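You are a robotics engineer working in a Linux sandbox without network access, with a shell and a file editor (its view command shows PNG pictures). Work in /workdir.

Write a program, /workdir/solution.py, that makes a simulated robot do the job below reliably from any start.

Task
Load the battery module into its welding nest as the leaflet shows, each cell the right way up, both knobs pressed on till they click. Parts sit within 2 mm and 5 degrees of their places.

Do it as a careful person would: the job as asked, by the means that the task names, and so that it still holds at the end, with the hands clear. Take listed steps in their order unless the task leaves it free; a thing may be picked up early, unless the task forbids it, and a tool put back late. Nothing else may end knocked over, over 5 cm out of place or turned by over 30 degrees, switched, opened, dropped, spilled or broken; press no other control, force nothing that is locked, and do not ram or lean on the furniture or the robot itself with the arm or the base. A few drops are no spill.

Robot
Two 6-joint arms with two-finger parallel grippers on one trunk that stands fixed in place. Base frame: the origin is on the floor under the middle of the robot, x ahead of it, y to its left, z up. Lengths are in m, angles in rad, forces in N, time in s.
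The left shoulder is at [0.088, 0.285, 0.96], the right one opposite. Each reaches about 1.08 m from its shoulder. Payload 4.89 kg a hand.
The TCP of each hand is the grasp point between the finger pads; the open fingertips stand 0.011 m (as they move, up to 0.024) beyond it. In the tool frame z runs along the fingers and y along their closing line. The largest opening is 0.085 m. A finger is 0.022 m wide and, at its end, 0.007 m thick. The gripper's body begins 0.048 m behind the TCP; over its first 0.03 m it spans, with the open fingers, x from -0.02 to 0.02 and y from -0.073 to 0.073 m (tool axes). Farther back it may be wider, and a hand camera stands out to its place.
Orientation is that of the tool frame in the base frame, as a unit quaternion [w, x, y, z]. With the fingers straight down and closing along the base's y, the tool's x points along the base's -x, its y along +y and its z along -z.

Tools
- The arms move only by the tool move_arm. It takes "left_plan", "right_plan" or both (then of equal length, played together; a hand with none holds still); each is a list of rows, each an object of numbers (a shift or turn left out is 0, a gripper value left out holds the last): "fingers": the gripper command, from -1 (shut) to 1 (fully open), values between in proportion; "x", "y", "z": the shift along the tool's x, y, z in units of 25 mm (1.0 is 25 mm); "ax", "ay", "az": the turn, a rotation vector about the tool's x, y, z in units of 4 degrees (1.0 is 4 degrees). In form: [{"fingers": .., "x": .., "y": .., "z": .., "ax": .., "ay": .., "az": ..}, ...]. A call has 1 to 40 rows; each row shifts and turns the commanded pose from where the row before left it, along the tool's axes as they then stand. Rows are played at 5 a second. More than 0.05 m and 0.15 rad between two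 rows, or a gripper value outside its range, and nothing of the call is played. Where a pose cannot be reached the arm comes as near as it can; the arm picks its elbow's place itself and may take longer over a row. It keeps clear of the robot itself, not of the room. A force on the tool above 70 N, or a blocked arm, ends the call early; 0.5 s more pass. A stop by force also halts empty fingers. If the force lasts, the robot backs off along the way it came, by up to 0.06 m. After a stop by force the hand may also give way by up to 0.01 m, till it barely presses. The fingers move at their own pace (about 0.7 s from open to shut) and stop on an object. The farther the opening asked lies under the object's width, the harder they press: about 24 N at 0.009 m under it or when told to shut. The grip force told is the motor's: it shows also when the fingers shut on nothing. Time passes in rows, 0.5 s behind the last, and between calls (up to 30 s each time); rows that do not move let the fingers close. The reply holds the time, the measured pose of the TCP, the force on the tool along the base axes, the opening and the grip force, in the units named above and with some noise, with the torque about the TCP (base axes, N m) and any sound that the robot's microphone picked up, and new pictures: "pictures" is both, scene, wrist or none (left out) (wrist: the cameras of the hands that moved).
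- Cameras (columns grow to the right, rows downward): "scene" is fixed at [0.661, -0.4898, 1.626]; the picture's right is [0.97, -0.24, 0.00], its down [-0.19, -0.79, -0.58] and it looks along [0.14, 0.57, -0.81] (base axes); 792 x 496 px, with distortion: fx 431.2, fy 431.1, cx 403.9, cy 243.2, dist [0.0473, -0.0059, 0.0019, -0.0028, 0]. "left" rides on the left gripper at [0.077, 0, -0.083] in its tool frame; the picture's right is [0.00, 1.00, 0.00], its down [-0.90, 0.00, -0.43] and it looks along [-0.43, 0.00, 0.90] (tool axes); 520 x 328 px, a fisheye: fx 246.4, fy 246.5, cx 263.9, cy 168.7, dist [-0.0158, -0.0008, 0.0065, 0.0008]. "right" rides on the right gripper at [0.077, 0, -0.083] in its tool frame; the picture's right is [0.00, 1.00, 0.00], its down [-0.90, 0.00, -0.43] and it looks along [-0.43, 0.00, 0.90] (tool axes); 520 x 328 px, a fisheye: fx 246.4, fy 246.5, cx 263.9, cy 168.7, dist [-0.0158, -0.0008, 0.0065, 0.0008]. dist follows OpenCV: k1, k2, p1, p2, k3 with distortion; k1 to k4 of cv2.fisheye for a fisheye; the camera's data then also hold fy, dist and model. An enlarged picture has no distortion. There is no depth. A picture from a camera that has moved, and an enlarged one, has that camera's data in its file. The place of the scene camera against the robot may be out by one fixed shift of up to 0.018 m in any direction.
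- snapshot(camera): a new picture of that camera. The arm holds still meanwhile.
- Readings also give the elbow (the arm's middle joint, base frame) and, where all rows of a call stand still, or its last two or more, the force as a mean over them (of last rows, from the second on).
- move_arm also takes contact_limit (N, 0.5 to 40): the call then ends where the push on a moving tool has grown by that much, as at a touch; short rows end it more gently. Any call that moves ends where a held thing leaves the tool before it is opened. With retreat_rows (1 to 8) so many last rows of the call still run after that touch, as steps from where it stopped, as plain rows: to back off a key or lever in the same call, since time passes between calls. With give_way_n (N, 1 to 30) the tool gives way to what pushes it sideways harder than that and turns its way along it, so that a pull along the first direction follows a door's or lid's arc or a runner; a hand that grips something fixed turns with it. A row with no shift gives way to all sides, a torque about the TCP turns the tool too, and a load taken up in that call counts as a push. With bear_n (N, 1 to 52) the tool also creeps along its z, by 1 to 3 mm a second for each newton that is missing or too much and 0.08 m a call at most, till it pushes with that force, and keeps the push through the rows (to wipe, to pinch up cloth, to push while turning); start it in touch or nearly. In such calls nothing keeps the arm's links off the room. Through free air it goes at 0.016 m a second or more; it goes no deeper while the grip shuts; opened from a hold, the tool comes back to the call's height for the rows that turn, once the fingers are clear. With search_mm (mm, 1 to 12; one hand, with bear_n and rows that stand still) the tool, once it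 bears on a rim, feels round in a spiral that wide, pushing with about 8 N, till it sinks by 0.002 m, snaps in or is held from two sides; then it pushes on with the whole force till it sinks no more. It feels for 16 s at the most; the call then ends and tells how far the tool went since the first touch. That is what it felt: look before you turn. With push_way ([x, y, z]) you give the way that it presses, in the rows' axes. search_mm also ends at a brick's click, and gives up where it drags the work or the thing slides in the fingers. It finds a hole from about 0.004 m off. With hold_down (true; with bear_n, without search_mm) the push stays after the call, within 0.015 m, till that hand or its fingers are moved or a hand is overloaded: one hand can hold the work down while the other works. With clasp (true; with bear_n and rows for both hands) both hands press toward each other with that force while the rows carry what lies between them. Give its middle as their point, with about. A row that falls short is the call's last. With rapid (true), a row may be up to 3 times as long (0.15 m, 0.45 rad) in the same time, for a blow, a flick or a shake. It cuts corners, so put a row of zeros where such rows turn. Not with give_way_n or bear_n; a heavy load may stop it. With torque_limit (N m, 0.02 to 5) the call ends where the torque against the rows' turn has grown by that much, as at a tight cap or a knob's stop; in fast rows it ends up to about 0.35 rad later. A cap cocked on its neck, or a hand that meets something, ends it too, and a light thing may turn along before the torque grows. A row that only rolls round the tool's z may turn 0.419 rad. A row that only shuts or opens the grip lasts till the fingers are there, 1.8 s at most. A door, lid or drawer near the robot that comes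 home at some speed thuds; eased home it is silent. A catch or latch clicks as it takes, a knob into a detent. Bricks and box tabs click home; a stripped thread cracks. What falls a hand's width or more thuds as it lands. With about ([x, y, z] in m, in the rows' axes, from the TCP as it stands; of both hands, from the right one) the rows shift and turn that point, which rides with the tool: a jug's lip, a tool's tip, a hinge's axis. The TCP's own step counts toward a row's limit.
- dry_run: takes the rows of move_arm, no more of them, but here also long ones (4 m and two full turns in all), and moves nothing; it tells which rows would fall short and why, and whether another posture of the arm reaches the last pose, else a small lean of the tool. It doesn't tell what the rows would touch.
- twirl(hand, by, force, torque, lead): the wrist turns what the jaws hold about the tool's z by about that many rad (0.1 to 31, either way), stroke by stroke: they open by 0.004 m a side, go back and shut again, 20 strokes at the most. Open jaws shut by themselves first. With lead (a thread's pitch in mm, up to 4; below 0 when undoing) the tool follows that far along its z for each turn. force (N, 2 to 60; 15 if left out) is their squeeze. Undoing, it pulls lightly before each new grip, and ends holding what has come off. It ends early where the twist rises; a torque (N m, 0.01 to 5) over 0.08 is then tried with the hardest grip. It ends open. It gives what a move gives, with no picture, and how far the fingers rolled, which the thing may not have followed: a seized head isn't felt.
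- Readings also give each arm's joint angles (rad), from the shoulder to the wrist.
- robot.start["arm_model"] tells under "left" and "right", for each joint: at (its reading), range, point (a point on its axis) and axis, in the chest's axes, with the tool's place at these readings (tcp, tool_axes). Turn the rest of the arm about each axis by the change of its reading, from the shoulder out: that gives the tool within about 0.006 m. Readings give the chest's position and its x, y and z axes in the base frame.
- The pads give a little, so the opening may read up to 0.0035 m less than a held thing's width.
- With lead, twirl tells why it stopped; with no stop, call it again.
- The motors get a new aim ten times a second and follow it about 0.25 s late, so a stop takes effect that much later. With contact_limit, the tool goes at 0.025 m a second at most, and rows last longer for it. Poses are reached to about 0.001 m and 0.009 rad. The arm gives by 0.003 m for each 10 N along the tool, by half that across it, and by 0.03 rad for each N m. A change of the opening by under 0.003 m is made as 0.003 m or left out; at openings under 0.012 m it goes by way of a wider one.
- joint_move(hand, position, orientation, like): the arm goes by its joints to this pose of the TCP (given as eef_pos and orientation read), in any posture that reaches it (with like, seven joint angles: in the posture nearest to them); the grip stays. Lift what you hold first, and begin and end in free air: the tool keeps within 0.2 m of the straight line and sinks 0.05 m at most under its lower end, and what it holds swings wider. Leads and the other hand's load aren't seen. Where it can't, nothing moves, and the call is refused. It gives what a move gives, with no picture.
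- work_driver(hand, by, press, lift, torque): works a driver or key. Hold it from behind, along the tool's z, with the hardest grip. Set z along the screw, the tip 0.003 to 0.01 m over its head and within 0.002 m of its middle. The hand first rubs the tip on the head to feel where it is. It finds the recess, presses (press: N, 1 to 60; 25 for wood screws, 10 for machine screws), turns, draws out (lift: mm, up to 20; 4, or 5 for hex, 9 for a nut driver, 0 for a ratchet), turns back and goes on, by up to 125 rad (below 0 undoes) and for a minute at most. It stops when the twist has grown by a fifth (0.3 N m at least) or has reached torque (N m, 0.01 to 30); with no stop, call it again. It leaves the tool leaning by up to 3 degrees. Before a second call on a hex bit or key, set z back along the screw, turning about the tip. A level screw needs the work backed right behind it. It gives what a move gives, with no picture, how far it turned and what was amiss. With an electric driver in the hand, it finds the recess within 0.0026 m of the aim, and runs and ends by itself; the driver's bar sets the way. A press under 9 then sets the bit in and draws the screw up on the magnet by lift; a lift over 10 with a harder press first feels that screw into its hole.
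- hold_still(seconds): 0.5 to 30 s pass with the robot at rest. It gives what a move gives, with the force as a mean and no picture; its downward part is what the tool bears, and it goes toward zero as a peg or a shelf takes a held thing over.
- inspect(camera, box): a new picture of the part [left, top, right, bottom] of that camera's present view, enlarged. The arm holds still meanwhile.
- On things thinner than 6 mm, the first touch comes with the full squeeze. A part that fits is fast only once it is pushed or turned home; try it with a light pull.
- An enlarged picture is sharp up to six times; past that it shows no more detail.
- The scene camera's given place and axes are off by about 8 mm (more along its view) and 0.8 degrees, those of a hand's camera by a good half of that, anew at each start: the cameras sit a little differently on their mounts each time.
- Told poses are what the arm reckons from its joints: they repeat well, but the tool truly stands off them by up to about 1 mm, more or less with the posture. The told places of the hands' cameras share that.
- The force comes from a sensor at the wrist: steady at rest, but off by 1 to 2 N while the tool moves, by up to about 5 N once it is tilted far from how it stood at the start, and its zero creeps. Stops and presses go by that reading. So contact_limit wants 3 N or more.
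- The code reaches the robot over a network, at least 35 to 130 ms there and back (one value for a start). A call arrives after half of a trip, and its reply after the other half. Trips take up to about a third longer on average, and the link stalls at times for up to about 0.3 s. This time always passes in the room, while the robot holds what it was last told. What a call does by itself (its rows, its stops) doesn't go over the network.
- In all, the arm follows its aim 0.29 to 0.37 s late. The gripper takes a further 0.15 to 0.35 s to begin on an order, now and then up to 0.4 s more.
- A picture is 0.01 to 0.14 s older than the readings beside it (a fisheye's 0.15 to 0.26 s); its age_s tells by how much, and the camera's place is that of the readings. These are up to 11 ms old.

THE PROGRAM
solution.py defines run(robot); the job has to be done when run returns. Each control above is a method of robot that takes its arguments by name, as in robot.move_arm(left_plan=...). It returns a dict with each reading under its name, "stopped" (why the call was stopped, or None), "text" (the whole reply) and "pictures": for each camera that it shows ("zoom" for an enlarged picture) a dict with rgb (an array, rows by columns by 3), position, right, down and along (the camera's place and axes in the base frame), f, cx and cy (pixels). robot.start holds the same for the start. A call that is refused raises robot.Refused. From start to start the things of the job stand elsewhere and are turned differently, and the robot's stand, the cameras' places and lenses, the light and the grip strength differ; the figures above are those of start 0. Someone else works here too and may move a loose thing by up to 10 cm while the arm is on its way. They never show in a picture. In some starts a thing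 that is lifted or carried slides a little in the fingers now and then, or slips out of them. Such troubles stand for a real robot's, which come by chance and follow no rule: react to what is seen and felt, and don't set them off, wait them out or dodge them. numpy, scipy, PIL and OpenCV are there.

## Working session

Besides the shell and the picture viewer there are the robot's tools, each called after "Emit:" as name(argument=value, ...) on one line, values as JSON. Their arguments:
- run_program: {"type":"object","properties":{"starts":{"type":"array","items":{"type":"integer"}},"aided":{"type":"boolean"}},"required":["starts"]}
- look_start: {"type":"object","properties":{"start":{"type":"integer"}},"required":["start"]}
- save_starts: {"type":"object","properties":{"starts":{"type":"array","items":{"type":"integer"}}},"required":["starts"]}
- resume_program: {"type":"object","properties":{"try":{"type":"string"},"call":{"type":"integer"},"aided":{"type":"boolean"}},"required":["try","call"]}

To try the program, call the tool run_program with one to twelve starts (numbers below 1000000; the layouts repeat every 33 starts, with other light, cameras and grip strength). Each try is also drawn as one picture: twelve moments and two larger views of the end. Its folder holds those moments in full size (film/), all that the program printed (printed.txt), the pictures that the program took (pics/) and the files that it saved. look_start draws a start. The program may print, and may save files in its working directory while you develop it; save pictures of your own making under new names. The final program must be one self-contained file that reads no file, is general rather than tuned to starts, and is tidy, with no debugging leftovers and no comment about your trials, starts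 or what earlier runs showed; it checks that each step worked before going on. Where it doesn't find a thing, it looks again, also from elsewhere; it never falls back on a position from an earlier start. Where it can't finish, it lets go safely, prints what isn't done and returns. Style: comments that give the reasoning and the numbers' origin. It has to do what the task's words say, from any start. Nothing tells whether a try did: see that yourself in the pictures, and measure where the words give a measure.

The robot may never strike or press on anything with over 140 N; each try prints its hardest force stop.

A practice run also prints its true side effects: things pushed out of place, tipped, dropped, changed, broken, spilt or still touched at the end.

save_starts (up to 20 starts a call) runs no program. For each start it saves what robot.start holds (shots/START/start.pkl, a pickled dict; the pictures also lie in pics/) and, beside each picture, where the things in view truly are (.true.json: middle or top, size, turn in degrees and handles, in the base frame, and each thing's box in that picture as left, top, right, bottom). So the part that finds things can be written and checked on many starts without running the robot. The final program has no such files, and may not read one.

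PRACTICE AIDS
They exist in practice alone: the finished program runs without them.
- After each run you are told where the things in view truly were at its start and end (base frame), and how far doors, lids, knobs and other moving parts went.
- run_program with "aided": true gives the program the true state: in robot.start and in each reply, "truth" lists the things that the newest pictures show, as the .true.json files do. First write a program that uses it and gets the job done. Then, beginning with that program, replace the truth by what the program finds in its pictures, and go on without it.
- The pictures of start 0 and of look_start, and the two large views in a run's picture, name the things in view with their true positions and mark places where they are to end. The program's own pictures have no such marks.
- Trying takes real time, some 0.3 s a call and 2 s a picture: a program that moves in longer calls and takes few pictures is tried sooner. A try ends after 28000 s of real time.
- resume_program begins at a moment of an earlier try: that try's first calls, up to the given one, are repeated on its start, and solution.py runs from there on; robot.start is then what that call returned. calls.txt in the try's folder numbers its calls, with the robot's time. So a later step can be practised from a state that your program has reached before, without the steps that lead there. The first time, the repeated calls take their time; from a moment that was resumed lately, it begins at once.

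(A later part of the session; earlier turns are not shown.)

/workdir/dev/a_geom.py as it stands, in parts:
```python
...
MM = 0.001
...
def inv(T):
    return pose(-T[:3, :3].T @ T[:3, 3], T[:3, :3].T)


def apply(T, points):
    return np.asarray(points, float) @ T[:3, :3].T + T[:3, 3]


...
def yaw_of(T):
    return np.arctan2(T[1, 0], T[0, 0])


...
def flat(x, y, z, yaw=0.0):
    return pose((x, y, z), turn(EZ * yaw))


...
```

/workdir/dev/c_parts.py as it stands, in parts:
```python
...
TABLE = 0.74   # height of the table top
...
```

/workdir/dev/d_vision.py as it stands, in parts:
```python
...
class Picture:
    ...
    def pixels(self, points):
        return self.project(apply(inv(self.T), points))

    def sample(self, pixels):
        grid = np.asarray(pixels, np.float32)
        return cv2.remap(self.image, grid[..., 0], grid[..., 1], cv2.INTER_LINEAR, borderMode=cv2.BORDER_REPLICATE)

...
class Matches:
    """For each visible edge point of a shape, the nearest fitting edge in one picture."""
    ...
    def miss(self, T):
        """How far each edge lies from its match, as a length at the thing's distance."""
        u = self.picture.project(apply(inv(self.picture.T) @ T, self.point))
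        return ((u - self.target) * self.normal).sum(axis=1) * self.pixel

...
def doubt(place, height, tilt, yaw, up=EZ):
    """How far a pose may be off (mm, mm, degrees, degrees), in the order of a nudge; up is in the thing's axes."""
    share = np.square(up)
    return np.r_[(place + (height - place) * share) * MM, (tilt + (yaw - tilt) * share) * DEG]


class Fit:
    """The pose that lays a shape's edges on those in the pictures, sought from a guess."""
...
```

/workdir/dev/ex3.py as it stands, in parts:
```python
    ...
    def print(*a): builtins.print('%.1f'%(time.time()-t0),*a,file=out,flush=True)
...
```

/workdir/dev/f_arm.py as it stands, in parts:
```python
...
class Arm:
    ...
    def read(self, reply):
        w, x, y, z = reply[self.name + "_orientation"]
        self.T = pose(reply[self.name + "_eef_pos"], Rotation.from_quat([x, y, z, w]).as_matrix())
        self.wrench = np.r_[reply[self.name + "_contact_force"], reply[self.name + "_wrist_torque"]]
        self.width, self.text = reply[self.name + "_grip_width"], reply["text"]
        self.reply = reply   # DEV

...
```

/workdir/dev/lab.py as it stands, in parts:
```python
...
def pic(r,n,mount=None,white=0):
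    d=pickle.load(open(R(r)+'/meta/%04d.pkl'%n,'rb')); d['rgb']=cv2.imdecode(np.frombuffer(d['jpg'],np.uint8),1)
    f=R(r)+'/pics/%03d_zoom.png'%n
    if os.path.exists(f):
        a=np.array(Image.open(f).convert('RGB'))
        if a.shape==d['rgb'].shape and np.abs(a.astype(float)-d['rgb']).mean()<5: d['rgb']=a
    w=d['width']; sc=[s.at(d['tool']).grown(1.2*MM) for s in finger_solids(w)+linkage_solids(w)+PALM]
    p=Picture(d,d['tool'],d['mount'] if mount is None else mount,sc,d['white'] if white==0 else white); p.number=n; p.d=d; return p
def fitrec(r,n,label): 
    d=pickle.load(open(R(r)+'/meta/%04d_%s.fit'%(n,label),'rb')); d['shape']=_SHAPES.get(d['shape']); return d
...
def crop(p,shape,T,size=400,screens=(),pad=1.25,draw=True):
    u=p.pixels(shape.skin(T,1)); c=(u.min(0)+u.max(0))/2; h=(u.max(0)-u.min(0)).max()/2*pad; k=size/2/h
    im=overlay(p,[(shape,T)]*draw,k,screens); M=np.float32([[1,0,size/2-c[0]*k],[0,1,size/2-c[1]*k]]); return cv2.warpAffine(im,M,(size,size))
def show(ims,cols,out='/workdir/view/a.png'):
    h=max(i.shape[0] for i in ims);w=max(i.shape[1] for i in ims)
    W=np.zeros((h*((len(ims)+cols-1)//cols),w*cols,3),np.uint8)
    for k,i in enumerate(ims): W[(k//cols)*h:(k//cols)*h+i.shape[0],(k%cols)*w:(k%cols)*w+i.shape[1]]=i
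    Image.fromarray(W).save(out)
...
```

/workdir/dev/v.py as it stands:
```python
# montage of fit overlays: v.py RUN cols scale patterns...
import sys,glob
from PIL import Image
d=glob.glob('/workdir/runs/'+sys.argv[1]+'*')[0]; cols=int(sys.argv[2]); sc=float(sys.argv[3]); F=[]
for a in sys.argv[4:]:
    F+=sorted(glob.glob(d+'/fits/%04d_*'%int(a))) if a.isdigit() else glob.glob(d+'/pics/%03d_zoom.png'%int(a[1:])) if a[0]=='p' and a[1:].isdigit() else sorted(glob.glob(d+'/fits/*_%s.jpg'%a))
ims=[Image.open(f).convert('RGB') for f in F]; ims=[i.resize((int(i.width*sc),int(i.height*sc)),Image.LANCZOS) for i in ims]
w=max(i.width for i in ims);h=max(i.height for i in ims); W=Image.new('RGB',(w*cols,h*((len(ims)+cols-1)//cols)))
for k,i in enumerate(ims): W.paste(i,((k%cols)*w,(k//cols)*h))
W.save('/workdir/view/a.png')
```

```bash
cd /workdir; L=runs/016_start29/log.txt; awk '/put insulating/{f=1} /checkpoint cell 1/{f=0} f' $L | grep "lower\|height" | grep -v "checkpoint\|fetch\|sight\|put lower" | sed 's/^ *[0-9]* c[0-9]* t[0-9]* //; s/  */ /g' | cut -c1-110 | head -40; awk '/checkpoint terminal/{f=1} f' $L | grep -v found | sed 's/^ *[0-9]* //; s/ t[0-9]* / /; s/  */ /g; s/the force on the tool changed.*//; s/merit [0-9.]* //' | cut -c1-200 | grep -v "^c[0-9]* [lr] [0-9]*r (" | head -70
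```

```text
 lower 104.3 [-0.3 -0.2 0.4 0.01 -0.04 -0.01]
 lower 103.9 [-0.1 -1.3 2.4 0.12 0. -0.02]
 lower 103.8 [ 0.2 -1.8 2.3 0.18 0.02 -0.02]
 lower 103.6 [ 0.3 0.2 -0.2 0.02 0. -0.04]
 lower 102.2 [ 0. -0.3 0. 0.06 -0.03 -0.03]
 lower 100.4 [-0.4 -0.7 0.3 0.1 -0.07 -0.03]
 lower 79.0 [ 0.1 -0.4 0.2 0.04 0.01 -0.02]
 lower 56.2 [-0.1 -0.2 0.3 0. 0.01 -0.02]
 lower 35.1 [-0.6 -0.3 0.2 0.04 -0.09 -0.03]
 lower 12.3 [-0.4 -0.3 0.4 0.03 -0.05 -0.02]
height 1.5 gap 2.0 off [-0.0 0.4 -0.0 | 0.30 -0.04 -0.08]
fit load lower cell frame score 0.52 merit 0.39 n 215 moved [0.5 0.0 0.1 | -0.06 -0.09 0.09] err [0.2 0.2 0.4 
 lower 100.1 [ 0.5 0.1 -0.1 -0.02 0.07 0.02]
 lower 100.1 [ 0.4 0. -0.2 0.01 0.04 0.02]
 lower 98.4 [ 0.1 0.5 0. -0.07 0.01 0. ]
 lower 96.3 [ 0.2 0.2 0.2 -0.04 0.02 0.01]
fit load lower cell frame score 0.54 merit 0.41 n 215 moved [-0.0 -0.0 -0.1 | 0.04 0.04 -0.01] err [0.2 0.2 0.
 lower 73.8 [ 0.4 0. -0.4 0.01 0.05 0.01]
 lower 52.8 [ 0.4 0.4 -0.1 -0.04 0.04 0.01]
 lower 30.6 [2.9 2.6 0.9 0.03 0.02 0.02]
 lower 30.0 [-1.6 2.3 0.4 -0.04 0.06 0. ]
 lower 30.0 [ 0.4 0.5 -0.1 -0.05 0.06 0.02]
 lower 8.3 [0.5 0. 0. 0. 0.07 0.02]
height -0.2 gap 0.0 off [-0.2 0.4 -0.0 | 0.08 0.21 -0.05]
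fit seated lower cell frame score 0.90 merit 0.86 n 323 moved [-0.0 0.1 -0.2 | -0.02 0.09 0.09] err [0.2 0.2 0
c311 === checkpoint terminal bus bar
c311 fetch terminal bus bar (715.0 -119.6 740.1) yaw -0.2 tilt 0.0 right G(7 -0 28) pitch -0 heading 180 open 36 gap 0.0 cost 0.50+0.37
c314 fit sight terminal bus bar score 0.83 n 53 moved [0.9 -0.0 0.1 | 0.00 0.01 0.04] err [0.2 0.2 0.7 | 0.30 0.30 0.55] (715.9 -119.6 740.2) yaw -0.2 tilt 0.0 pics [314]
c315 r 22r {'contact_limit': 4} (722.7 -120.0 768.3) err [0.2 -0.4 0.3 | 0.01 0.00 0.04] F [-0.4, 0.0, 0.3] M [0.01, -0.08, 0.01] w 36.0 0.0 
c317 put terminal bus bar right G(7 -0 28) pitch -0 heading 90 open 36 gap 0.0 cost 0.50+1.40
c319 fit load terminal bus bar score 0.97 n 33 moved [0.5 0.1 0.6 | -0.00 0.65 0.02] err [0.6 0.2 0.8 | 0.57 4.46 0.49] (835.4 -92.0 879.0) yaw -90.1 tilt 0.9 pics [319]
c319 fit stack stack score 0.72 n 127 moved [0.0 0.1 -0.2 | 0.01 0.00 0.04] err [0.2 0.2 0.4 | 0.05 0.05 0.21] (835.2 -40.2 755.6) yaw -90.2 tilt 0.0 pics [319]
c320 r 9r {'contact_limit': 4} (835.5 -98.7 870.6) err [-0.3 0.6 -0.2 | -0.32 -0.15 -0.17] F [-0.3, 0.2, 0.0] M [-0.01, -0.03, 0.02] w 28.0 26.0 
c321 fit load terminal bus bar score 0.91 n 34 moved [-1.3 0.3 1.4 | 0.01 -0.58 0.01] err [0.7 0.3 0.9 | 0.57 4.69 0.48] (836.1 -91.3 844.1) yaw -90.0 tilt 0.8 pics [321]
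c321 fit stack stack score 0.81 n 138 moved [-0.1 0.0 -0.3 | 0.00 0.00 0.18] err [0.2 0.2 0.3 | 0.05 0.05 0.16] (835.2 -40.1 755.5) yaw -90.0 tilt 0.0 pics [321]
c321 MISHAP terminal bus bar the terminal bus bar has slid too far in the fingers
c321 set down (716.0 -40.2 740.0) yaw -90.2 tilt 0.0 right G(8 -0 26) pitch -0 heading 90 open 36 gap 0.0 cost 0.00+0.14
c323 fit load terminal bus bar score 1.00 n 34 moved [-0.0 -0.1 -1.3 | 0.00 0.32 -0.00] err [0.8 0.3 1.0 | 0.56 4.56 0.47] (715.3 -39.6 827.0) yaw -90.5 tilt 0.4 pics [323]
c324 r 27r {'contact_limit': 4} (716.6 -48.1 768.3) err [-0.4 1.0 -10.6 | -0.25 -0.02 -0.22] F [-0.1, -0.4, 1.0] M [0.08, -0.03, 0.01] w 28.0 25.9 stopped in row 23 (right hand): 
c327 fit sight terminal bus bar score 0.98 n 53 moved [1.2 0.5 0.0 | -0.00 -0.02 0.07] err [0.2 0.2 0.6 | 0.30 0.30 0.49] (716.5 -41.4 740.0) yaw -90.1 tilt 0.0 pics [327]
c344 === checkpoint terminal bus bar
c344 fetch terminal bus bar (716.5 -41.4 740.0) yaw -90.1 tilt 0.0 right G(7 0 28) pitch 0 heading -90 open 36 gap 0.0 cost 0.50+0.42
c347 fit sight terminal bus bar score 1.00 n 66 moved [-0.4 0.1 0.2 | 0.01 -0.02 0.05] err [0.3 0.2 0.6 | 0.30 0.29 0.50] (716.6 -41.0 740.2) yaw -90.1 tilt 0.0 pics [347]
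c348 r 22r {'contact_limit': 4} (716.5 -48.3 769.7) err [0.3 0.1 -1.2 | -0.09 -0.28 -0.15] F [-0.3, -0.1, 0.3] M [0.02, -0.05, 0.01] w 36.5 0.1 
c350 put terminal bus bar right G(7 0 28) pitch 0 heading -90 open 36 gap 0.0 cost 0.50+1.21
c352 fit load terminal bus bar score 1.00 n 26 moved [0.1 -0.0 0.6 | 0.01 -0.87 0.01] err [1.2 0.5 1.6 | 0.57 0.73 0.54] (835.4 -92.4 878.6) yaw -89.8 tilt 0.3 pics [352]
c352 fit stack stack score 0.79 n 245 moved [-0.2 0.3 0.0 | 0.01 -0.00 -0.03] err [0.2 0.1 0.3 | 0.05 0.05 0.10] (835.4 -40.0 755.8) yaw -90.2 tilt 0.0 pics [352]
c353 r 9r {'contact_limit': 4} (835.9 -98.8 870.0) err [-0.5 -0.7 0.5 | 0.17 0.37 0.09] F [-0.6, 0.2, 0.0] M [-0.01, -0.08, 0.01] w 28.0 25.4 
c354 fit load terminal bus bar score 1.00 n 24 moved [-0.3 0.0 -0.4 | -0.02 1.19 -0.03] err [1.3 0.5 1.7 | 0.57 0.88 0.54] (836.0 -91.4 841.9) yaw -90.3 tilt 0.8 pics [354]
c354 fit stack stack score 0.91 n 161 moved [-0.1 0.5 -0.1 | 0.01 -0.00 -0.05] err [0.2 0.3 0.3 | 0.05 0.05 0.20] (835.6 -40.2 755.7) yaw -90.2 tilt 0.0 pics [354]
c355 r 5r {'contact_limit': 4} (835.5 -99.5 865.9) err [0.3 -0.2 0.1 | -0.26 -0.41 0.10] F [-0.5, 0.1, 0.1] M [0.0, -0.06, 0.02] w 28.0 25.7 
c356 r 10r {'contact_limit': 10} (834.9 -99.4 859.5) err [-0.1 0.6 -0.0 | 0.00 0.00 0.00] F [-0.8, 0.4, -0.4] M [-0.03, -0.09, 0.01] w 28.0 26.0 
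c356 lower 1.5 [-0.3 0.3 -0.5 -0.03 -0.03 -0.01]
c357 r 8r {'contact_limit': 10} (835.1 -99.2 858.7) err [-0.2 -0.2 -3.7 | 0.08 -0.08 -0.00] F [-1.5, -0.7, 7.4] M [0.06, 0.03, 0.01] w 28.0 25.9 
c357 height 0.7 gap 0.0 off [0.0 0.2 0.0 | -0.17 -0.49 0.10]
c360 fit seated terminal bus bar score 1.00 n 43 moved [0.0 -0.3 0.5 | -0.01 0.25 -0.26] err [0.5 0.2 0.9 | 1.01 0.64 0.67] (835.1 -92.1 830.2) yaw -90.5 tilt 0.2 pics [360]
c360 === checkpoint left bridge bus bar
c360 fetch bridge bus bar (642.3 47.7 740.0) yaw 64.8 tilt 0.0 right G(-0 3 29) pitch -10 heading -25 open 17 gap 0.0 cost 0.16+0.25
c362 fit sight bridge bus bar score 0.96 n 89 moved [-0.1 -0.8 -0.2 | -0.04 -0.07 0.09] err [0.1 0.3 0.5 | 0.28 0.27 0.32] (643.1 47.2 739.8) yaw 64.9 tilt 0.0 pics [362]
c363 r 22r {'contact_limit': 4} (646.2 45.4 768.7) err [0.5 0.3 0.3 | -0.00 0.20 -0.29] F [-0.7, -0.1, 0.2] M [0.02, -0.1, 0.02] w 16.8 0.0 
c365 put left bridge bus bar right G(-0 3 29) pitch -10 heading 180 open 17 gap 0.0 cost 0.16+0.74
c367 fit load bridge bus bar score 0.98 n 61 moved [0.1 -0.8 1.9 | 0.63 -0.06 -0.09] err [0.1 0.8 0.5 | 2.40 0.52 0.40] (836.6 -0.4 879.4) yaw 90.0 tilt 0.8 pics [367]
c367 fit stack stack score 0.86 n 383 moved [-0.3 -0.3 -0.2 | -0.01 -0.00 -0.03] err [0.1 0.1 0.3 | 0.05 0.05 0.09] (834.9 -39.9 755.6) yaw -90.2 tilt 0.0 pics [367]
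c368 r 9r {'contact_limit': 4} (830.9 -0.8 870.0) err [-0.1 0.1 -0.0 | 0.27 -0.16 0.20] F [-0.1, 0.2, -1.1] M [-0.01, -0.03, 0.0] w 8.0 25.9 
c369 fit load bridge bus bar score 0.92 n 61 moved [-0.0 0.7 0.5 | 0.84 -0.03 0.01] err [0.2 0.9 0.6 | 2.65 0.54 0.44] (834.6 -0.9 843.2) yaw 89.6 tilt 0.7 pics [369]
c369 fit stack stack score 0.85 n 406 moved [-0.1 0.1 -0.2 | 0.00 -0.00 -0.04] err [0.1 0.1 0.3 | 0.05 0.05 0.09] (835.2 -40.1 755.6) yaw -90.2 tilt 0.0 pics [369]
c370 r 5r {'contact_limit': 4} (831.3 -1.1 864.2) err [0.1 -0.1 0.1 | -0.10 -0.01 0.21] F [-0.3, 0.3, -0.7] M [-0.02, -0.04, 0.0] w 8.0 25.5 
c371 r 10r {'contact_limit': 10} (831.2 -1.3 858.6) err [-0.1 -0.2 -0.8 | 0.00 0.00 0.00] F [-0.1, 0.1, 0.2] M [0.0, 0.0, 0.01] w 8.0 25.6 
c371 lower 2.3 [ 0.2 -0.2 0.9 0.02 0.04 0.01]
c372 r 9r {'contact_limit': 10} (831.4 -1.1 858.2) err [-1.2 0.2 -4.7 | 0.00 0.11 -0.00] F [-1.4, -0.6, 9.4] M [-0.01, 0.14, 0.03] w 8.0 26.1 
c372 height 1.9 gap 0.0 off [-0.0 -0.1 0.0 | -0.10 0.10 0.21]
c373 r 3r {'contact_limit': 20} (831.3 -1.2 858.8) err [1.2 -0.1 5.4 | -0.00 -0.11 0.00] F [-0.1, 0.1, -0.9] M [0.0, -0.01, 0.01] w 8.0 25.6 
c374 r 4r {'contact_limit': 4} (831.3 -1.2 869.0) err [0.1 -0.2 0.3 | -0.16 -0.01 -0.36] F [-1.0, 0.5, -1.7] M [-0.06, -0.16, -0.02] w 8.0 26.6 
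c375 fit load bridge bus bar score 0.95 n 60 moved [-0.1 -0.3 0.1 | -0.74 -0.01 0.05] err [0.1 0.8 0.6 | 2.75 0.54 0.43] (835.6 -1.2 842.4) yaw 90.2 tilt 0.7 pics [375]
c375 fit stack stack score 0.87 n 371 moved [-0.2 -0.0 -0.1 | -0.00 -0.00 0.04] err [0.1 0.1 0.3 | 0.05 0.05 0.10] (835.1 -40.0 755.6) yaw -90.1 tilt 0.0 pics [375]
c376 r 5r {'contact_limit': 4} (830.9 -0.5 864.0) err [0.4 0.4 0.2 | 0.12 -0.06 0.22] F [0.0, 0.3, -0.7] M [-0.03, 0.0, 0.01] w 8.0 25.7 
c377 r 10r {'contact_limit': 10} (831.1 -0.6 858.0) err [-0.2 -0.1 -0.2 | -0.01 -0.13 -0.11] F [0.4, 0.4, -0.7] M [-0.05, -0.1, 0.01] w 8.0 25.6 
c377 lower 1.7 [ 0.4 0.1 0. -0.02 -0.1 0. ]
c378 r 8r {'contact_limit': 10} (831.2 -0.5 857.9) err [-1.0 0.1 -4.5 | -0.10 0.13 0.12] F [-1.0, -0.1, 7.0] M [-0.05, 0.05, 0.0] w 8.0 25.9 
c378 height 1.6 gap 0.0 off [0.1 0.4 -0.0 | 0.01 -0.06 0.23]
c379 r 3r {'contact_limit': 20} (831.2 -0.5 859.4) err [0.9 -0.0 4.8 | 0.11 -0.00 -0.01] F [0.0, 0.3, -0.9] M [-0.02, -0.02, -0.01] w 8.0 25.8 
c380 r 3r {'contact_limit': 4} (831.2 -0.3 869.8) err [-0.0 0.6 -0.5 | 0.12 -0.06 0.22] F [-0.5, 0.4, -2.2] M [-0.05, -0.12, -0.02] w 8.0 26.2 
c381 fit load bridge bus bar score 0.92 n 60 moved [-0.1 0.2 0.5 | -0.42 -0.03 -0.02] err [0.2 1.0 0.7 | 2.88 0.51 0.42] (835.0 -0.5 843.6) yaw 89.6 tilt 0.5 pics [381]
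c381 fit stack stack score 0.87 n 380 moved [-0.3 -0.0 -0.4 | 0.01 -0.00 0.01] err [0.1 0.1 0.3 | 0.05 0.05 0.10] (835.1 -39.9 755.4) yaw -90.2 tilt 0.0 pics [381]
c382 r 6r {'contact_limit': 4} (832.5 -2.2 862.9) err [-0.7 -0.5 0.8 | -0.30 -0.12 -0.33] F [-0.6, 0.6, -0.4] M [-0.07, -0.06, -0.01] w 8.0 26.4 
c383 r 9r {'contact_limit': 10} (832.1 -1.8 861.0) err [-0.3 0.4 -3.9 | 0.23 -0.11 -0.02] F [-0.5, 0.9, 5.1] M [-0.17, 0.01, 0.0] w 8.0 25.3 
c383 lower 5.4 [ 0.1 0.3 5.5 -0.1 0.07 0.01]
c384 r 12r {'contact_limit': 10} (832.4 -1.7 859.8) err [-1.6 0.1 -7.0 | -0.01 -0.00 -0.11] F [0.1, 0.6, 0.7] M [-0.07, -0.04, 0.01] w 8.3 25.3 stopped in row 10 (right hand): 
c384 height 4.2 gap 0.0 off [-0.8 -0.0 0.1 | -0.09 -0.24 -0.46]
c385 r 2r {'contact_limit': 20} (832.3 -1.9 862.6) err [0.3 -0.2 1.0 | 0.00 0.00 0.00] F [-0.4, 0.4, -1.3] M [-0.04, -0.07, -0.01] w 8.3 25.8 
c386 r 3r {'contact_limit': 4} (831.5 -1.2 868.9) err [0.1 0.5 -0.3 | -0.03 -0.24 0.11] F [-0.3, 0.6, -1.8] M [-0.07, -0.07, -0.04] w 8.3 25.7 
c387 fit load bridge bus bar score 0.90 n 59 moved [-0.5 -0.4 -0.6 | -0.43 0.14 0.08] err [0.2 0.8 0.8 | 2.96 0.57 0.48] (835.6 -1.9 842.1) yaw 89.8 tilt 0.7 pics [387]
c387 fit stack stack score 0.89 n 381 moved [-0.5 0.3 -0.4 | 0.02 -0.00 0.03] err [0.1 0.1 0.3 | 0.05 0.05 0.10] (835.5 -39.7 755.4) yaw -90.2 tilt 0.0 pics [387]
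c388 r 5r {'contact_limit': 4} (832.2 1.1 864.3) err [-0.4 0.2 -0.0 | 0.21 0.14 0.02] F [-0.1, 0.1, -1.2] M [0.01, -0.03, 0.0] w 8.3 26.0 
c389 r 6r {'contact_limit': 10} (832.6 0.8 861.0) err [-1.0 -0.3 -3.2 | -0.34 -0.11 0.03] F [-1.2, -0.7, 5.0] M [0.07, -0.08, 0.0] w 8.0 26.5 
```

```bash
cd /workdir && L=runs/016_start29/log.txt; tail -22 $L | sed 's/^ *[0-9]* //; s/ t[0-9]* / /; s/  */ /g; s/the force on the tool changed.*//; s/merit [0-9.]* //' | grep "fit load\|height\|MISHAP" | cut -c1-200; python3 dev/v.py 016 4 0.62 319 321 352 360 367 369 406
```

```text
c394 fit load bridge bus bar score 0.95 n 61 moved [1.0 1.4 -0.1 | 0.86 -0.12 -0.21] err [0.2 0.6 0.6 | 0.99 0.53 0.47] (834.2 1.4 842.1) yaw 89.5 tilt 1.0 pics [394]
c397 height 3.1 gap 0.0 off [-1.0 0.1 0.2 | -0.26 -0.73 -0.12]
c400 fit load bridge bus bar score 0.95 n 61 moved [-0.3 -0.6 0.4 | 1.96 0.07 0.02] err [0.2 0.7 0.6 | 1.09 0.52 0.43] (837.6 -1.1 843.1) yaw 90.1 tilt 2.0 pics [400]
c403 height 2.6 gap 0.0 off [-0.1 0.1 0.0 | 0.11 0.09 0.44]
c406 fit load bridge bus bar score 0.89 n 62 moved [-0.3 0.2 0.2 | 0.67 -0.02 0.07] err [0.2 0.8 0.7 | 1.13 0.51 0.45] (834.3 -1.2 841.3) yaw 90.1 tilt 0.6 pics [406]
c406 MISHAP left bridge bus bar the bridge bus bar has slid too far in the fingers
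```

View /workdir/view/a.png

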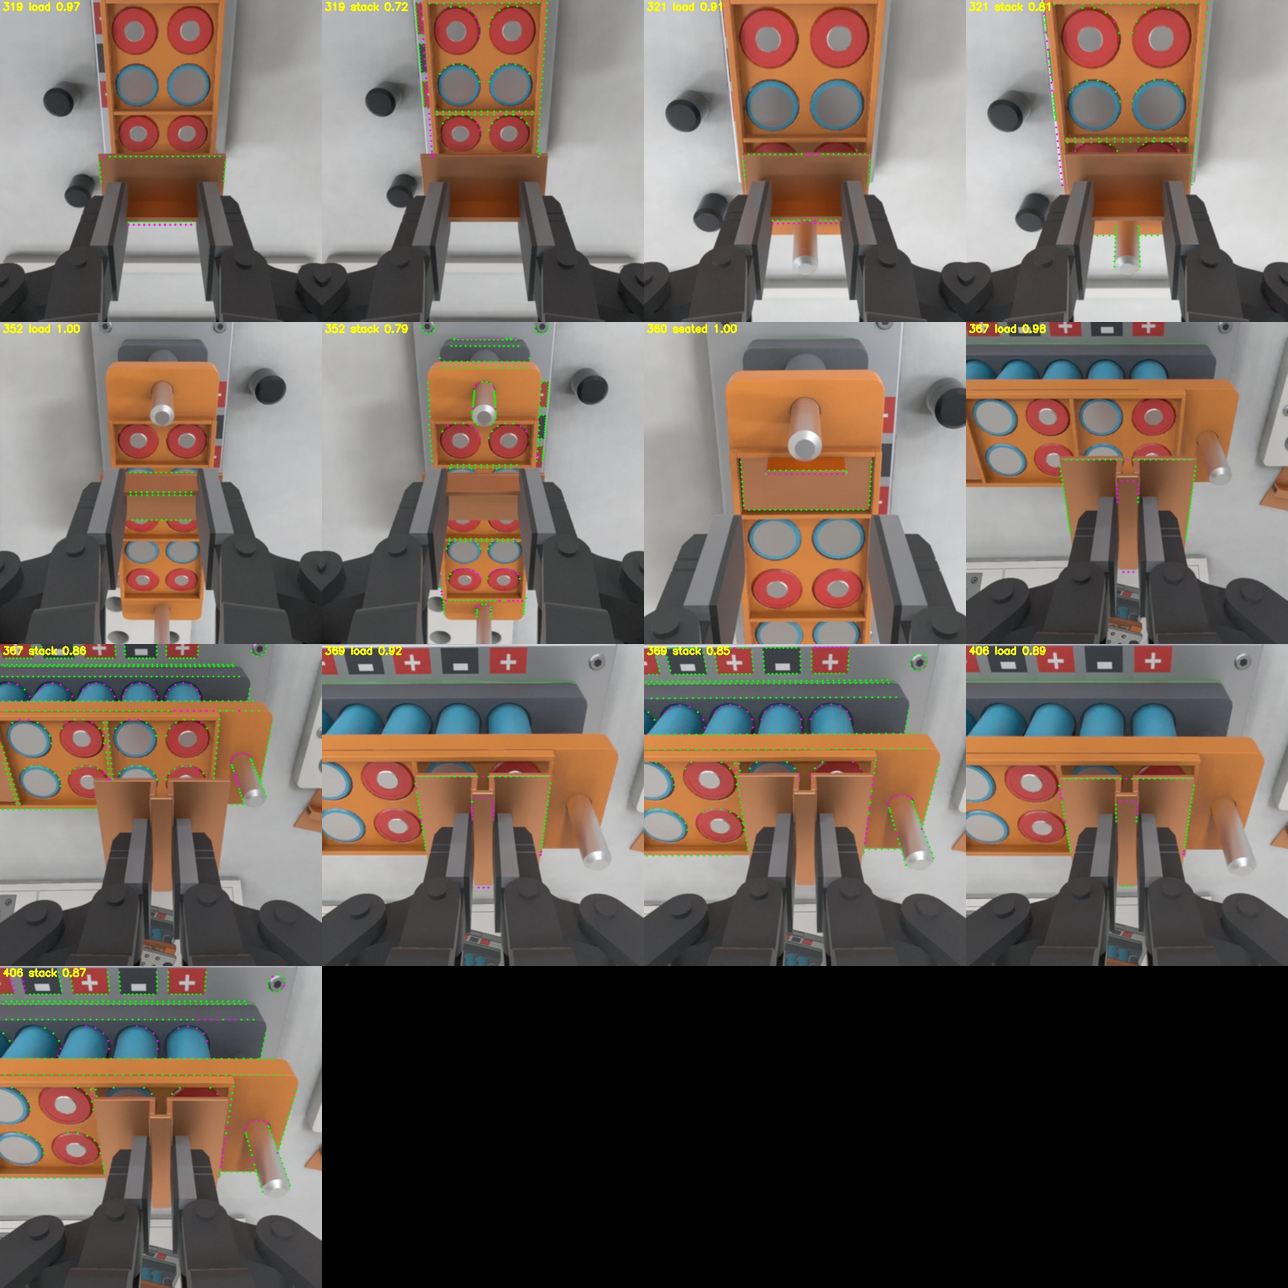

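```bash
cd /workdir && export OPENBLAS_NUM_THREADS=1 && cat > dev/u6.py <<'E'
exec(open('/workdir/dev/lab.py').read())
from scipy.optimize import least_squares
def groups(shape,T,p,label):
    m=Matches(p,shape,T,1.3*MM); miss=m.miss(T)/MM; out=[]
    pts=m.point/MM
    for z in np.unique(pts[:,2].round(1)):
        s=np.abs(pts[:,2]-z)<0.06
        ext=np.abs(shape.edges[np.abs(shape.edges[:,2]/MM-z)<0.06,:3]/MM)
        for ax in (0,1):
            vals=shape.edges[np.abs(shape.edges[:,2]/MM-z)<0.06,ax]/MM
            for v in (vals.min(),vals.max()):
                k=s&(np.abs(pts[:,ax]-v)<1e-3)&m.found
                if k.sum()>1: out.append('z%.1f %s%+.0f:%+.2f(%d)'%(z,'xy'[ax],v,-np.median(miss[k]),k.sum()))
    print(label,' '.join(out))
ims=[]
for r,n,l in ((14,116,'load'),(16,367,'load'),(14,111,'sight'),(14,120,'sight'),(16,362,'sight'),(14,109,'side'),(14,102,'load'),(16,319,'load'),(16,352,'load'),(16,360,'seated'),(16,347,'sight'),(14,106,'sight'),(14,95,'side')):
    f=fitrec(r,n,l); p=pic(r,n); g=f['guess'].copy()
    if l!='load': g=flat(*f['T'][:2,3],0.829 if l=='seated' else TABLE,yaw_of(f['T']))
    F=Fit(f['shape'],g,[p],doubt(3,0.02,0.02,3),2*MM); groups(f['shape'],F.T,p,'%d %d %s %s'%(r,n,l,f['shape'].name[:4]))
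    if n in (116,367,319,360,109,95): ims.append(crop(p,f['shape'],F.T,430,pad=1.1))
show(ims,3)
E
python3 dev/u6.py
```

```text
14 116 load brid z0.0 y+24:-0.01(22) z1.4 x-24:-0.09(21) z1.4 x+24:-0.11(16) z11.8 x-4:+0.35(6) z11.8 x+4:+0.42(7) z11.8 y-24:-0.54(3) z11.8 y+24:-0.41(3)
16 367 load brid z0.0 y+24:-0.01(22) z1.4 x-24:-0.01(19) z1.4 x+24:+0.96(19) z11.8 x-4:+0.12(5) z11.8 x+4:+1.14(5) z11.8 y-24:+0.52(3) z11.8 y+24:-0.42(3)
14 111 sight brid z0.0 y+24:+0.05(23) z1.4 x-24:+0.19(23) z1.4 x+24:+0.05(23) z1.4 y-24:+0.19(19) z11.8 x-4:+0.50(24) z11.8 x+4:+0.41(20) z11.8 y-24:-0.04(3) z11.8 y+24:-0.54(3)
14 120 sight brid z0.0 y+24:-0.65(23) z1.4 x-24:+0.12(23) z1.4 x+24:+0.11(23) z1.4 y-24:+0.01(20) z11.8 x-4:+0.44(22) z11.8 x+4:+0.46(9) z11.8 y-24:-0.24(3) z11.8 y+24:-0.28(3)
16 362 sight brid z0.0 y-24:-0.09(22) z1.4 x-24:-0.12(23) z1.4 x+24:+0.01(23) z1.4 y+24:-0.35(20) z11.8 x-4:+0.01(24) z11.8 x+4:-0.06(24) z11.8 y-24:+0.21(3) z11.8 y+24:-0.44(3)
14 109 side brid z0.0 x+24:+0.78(23) z1.4 x-24:+0.12(23) z1.4 y-24:+0.17(18) z1.4 y+24:+0.18(18) z11.8 x-4:-0.04(24) z11.8 x+4:+0.01(24) z11.8 y-24:+0.19(3) z11.8 y+24:-0.19(3)
14 102 load term z0.0 y-24:-0.01(10) z1.4 x-11:-0.00(12)
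16 319 load term z0.0 x-11:-0.01(23) z1.4 y-24:+0.35(5) z1.4 y+24:+0.05(5) z12.8 x+10:-0.48(13) z12.8 x+11:-0.57(12)
16 352 load term z0.0 x+11:+0.08(13) z1.4 x-11:-0.10(13) z12.8 x+10:+0.16(12) z12.8 x+11:-0.14(12)
16 360 seated term z0.0 x+11:-0.34(22) z1.4 x-11:+0.03(23) z1.4 y-24:+0.01(10) z1.4 y+24:+0.36(10) z12.8 x+10:-1.37(14) z12.8 x+11:+0.20(14) z12.8 y-14:+0.05(2) z12.8 y+14:-0.19(2)
16 347 sight term z0.0 x+11:+0.06(23) z1.4 x-11:+0.00(23) z1.4 y-24:+0.12(10) z1.4 y+24:+1.00(10) z12.8 x+10:-0.97(14) z12.8 x+11:-0.26(14) z12.8 y-14:+0.24(2) z12.8 y+14:-0.54(2)
14 106 sight term z0.0 y-24:-0.53(10) z1.4 x-11:+0.10(23) z1.4 x+11:+0.17(23) z1.4 y+24:+0.01(10) z12.8 x+10:-1.32(14) z12.8 x+11:+0.03(14) z12.8 y-14:+0.16(2)
14 95 side term z0.0 x+11:-0.77(23) z1.4 x-11:-0.02(23) z1.4 y-24:-0.02(10) z1.4 y+24:-0.01(10) z12.8 x+10:-0.83(14) z12.8 x+11:-0.24(14) z12.8 y-14:-0.15(2) z12.8 y+14:+0.02(2)
```

View /workdir/view/a.png

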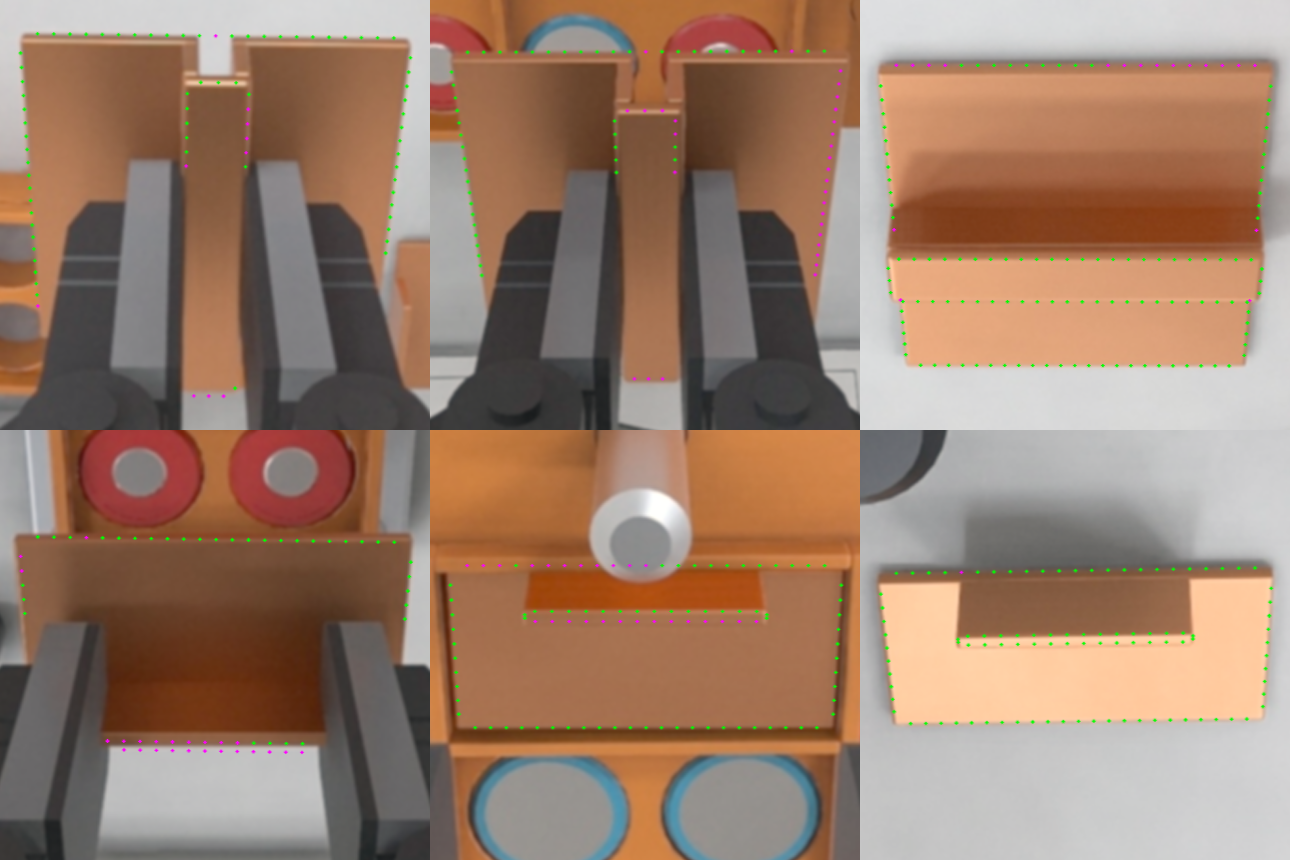

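```bash
cd /workdir && export OPENBLAS_NUM_THREADS=1 && grep "mount" runs/016_start29/log.txt | cut -c1-150; grep "fit load\|fetch" runs/016_start29/log.txt | sed 's/^ *[0-9]* //; s/ t[0-9]* / /; s/merit [0-9.]* //; s/err \[.*//' | awk '/fetch/{h=($0~/right/)?"R":"L"; next} {print h,$0}' | cut -c1-110 | awk 'NR%2==1' | head -20; cat > dev/u6.py <<'E'
exec(open('/workdir/dev/lab.py').read())
ims=[]
for r,n in ((14,116),(16,367),(16,369)):
    p=pic(r,n); f=fitrec(r,n,'load'); g=f['guess']
    print(r,n,p.d['hand'],p.d['width'],p.focal,p.centre,'eye in part',apply(inv(g),p.eye)/MM)
    # rectify onto the planes z=1.4 and z=11.8
    for z in (1.4,):
        x,y=np.meshgrid(np.arange(-30,30,0.14),np.arange(30,-30,-0.14)); P=np.c_[x.ravel(),y.ravel(),0*x.ravel()+z]*MM
        im=p.sample(p.pixels(apply(g,P)).reshape(x.shape+(2,))); im=np.clip(im*200,0,255).astype(np.uint8).copy()
        for v in (-24,24,-4,4): k=int(round((v+30)/0.14)); im[::6,k]=(0,255,0); im[k,::6]=(0,255,0)
        ims.append(im)
show(ims,3)
E
python3 dev/u6.py
```

```text
  71 c34 t59 mount left [-2.8 -1.2 3.4 | 0.22 -0.38 0.06] change [1.0 0.2 -0.3 | 0.17 -0.30 0.44] nest (834.5 -39.9 755.4) yaw -90.6 tilt 0.0
  85 c41 t72 mount right [1.2 2.6 -3.7 | 0.53 -0.35 0.19] change [0.4 0.4 -0.2 | 0.25 -0.17 0.11] nest (835.1 -40.2 755.8) yaw -90.2 tilt 0.0
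R c48 fit load terminal bus bar score 0.86 n 37 moved [0.5 -0.0 -0.8 | 0.08 6.08 -0.07] 
R c69 fit load insulating plate score 1.00 n 88 moved [-0.0 0.0 0.0 | -0.00 -0.14 -0.04] 
R c92 fit load lower cell frame score 0.54 n 215 moved [-0.0 -0.0 -0.1 | 0.04 0.04 -0.01] 
L c112 fit load battery cell score 1.00 n 62 moved [0.2 0.1 0.2 | 0.11 0.01 0.00] 
L c135 fit load battery cell score 0.95 n 103 moved [-1.0 -0.1 0.9 | -0.05 0.46 0.00] 
R c150 fit load battery cell score 0.88 n 97 moved [-0.2 -0.4 -0.6 | -0.31 -0.50 -0.00] 
L c174 fit load battery cell score 0.92 n 102 moved [-0.6 0.0 0.4 | -0.01 0.16 0.00] 
L c191 fit load battery cell score 0.96 n 70 moved [0.9 0.2 0.4 | 0.19 0.01 0.00] 
L c206 fit load battery cell score 0.98 n 94 moved [0.4 0.1 0.5 | 0.10 0.22 -0.00] 
L c229 fit load battery cell score 0.98 n 102 moved [-0.6 0.1 0.6 | 0.05 0.30 0.00] 
L c245 fit load battery cell score 0.69 n 72 moved [0.2 0.1 0.6 | 0.12 0.44 0.00] 
L c268 fit load battery cell score 0.97 n 102 moved [-1.0 0.0 0.8 | 0.05 0.51 0.00] 
L c284 fit load battery cell score 0.87 n 75 moved [0.5 0.1 0.4 | 0.22 0.27 0.00] 
L c306 fit load upper cell frame score 0.90 n 170 moved [-0.1 -0.0 0.3 | 0.06 0.06 -0.04] 
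R c321 fit load terminal bus bar score 0.91 n 34 moved [-1.3 0.3 1.4 | 0.01 -0.58 0.01] 
R c352 fit load terminal bus bar score 1.00 n 26 moved [0.1 -0.0 0.6 | 0.01 -0.87 0.01] 
R c367 fit load bridge bus bar score 0.98 n 61 moved [0.1 -0.8 1.9 | 0.63 -0.06 -0.09] 
R c375 fit load bridge bus bar score 0.95 n 60 moved [-0.1 -0.3 0.1 | -0.74 -0.01 0.05] 
R c387 fit load bridge bus bar score 0.90 n 59 moved [-0.5 -0.4 -0.6 | -0.43 0.14 0.08] 
R c400 fit load bridge bus bar score 0.95 n 61 moved [-0.3 -0.6 0.4 | 1.96 0.07 0.02] 
14 116 left 0.008 514.8 [242.2 190.1] eye in part [ -3.62  76.69 107.33]
16 367 right 0.008 554.1 [262.5 221.1] eye in part [  1.21  93.39 102.19]
16 369 right 0.008 548.2 [261.1 213. ] eye in part [ 1.11 95.27 99.24]
```

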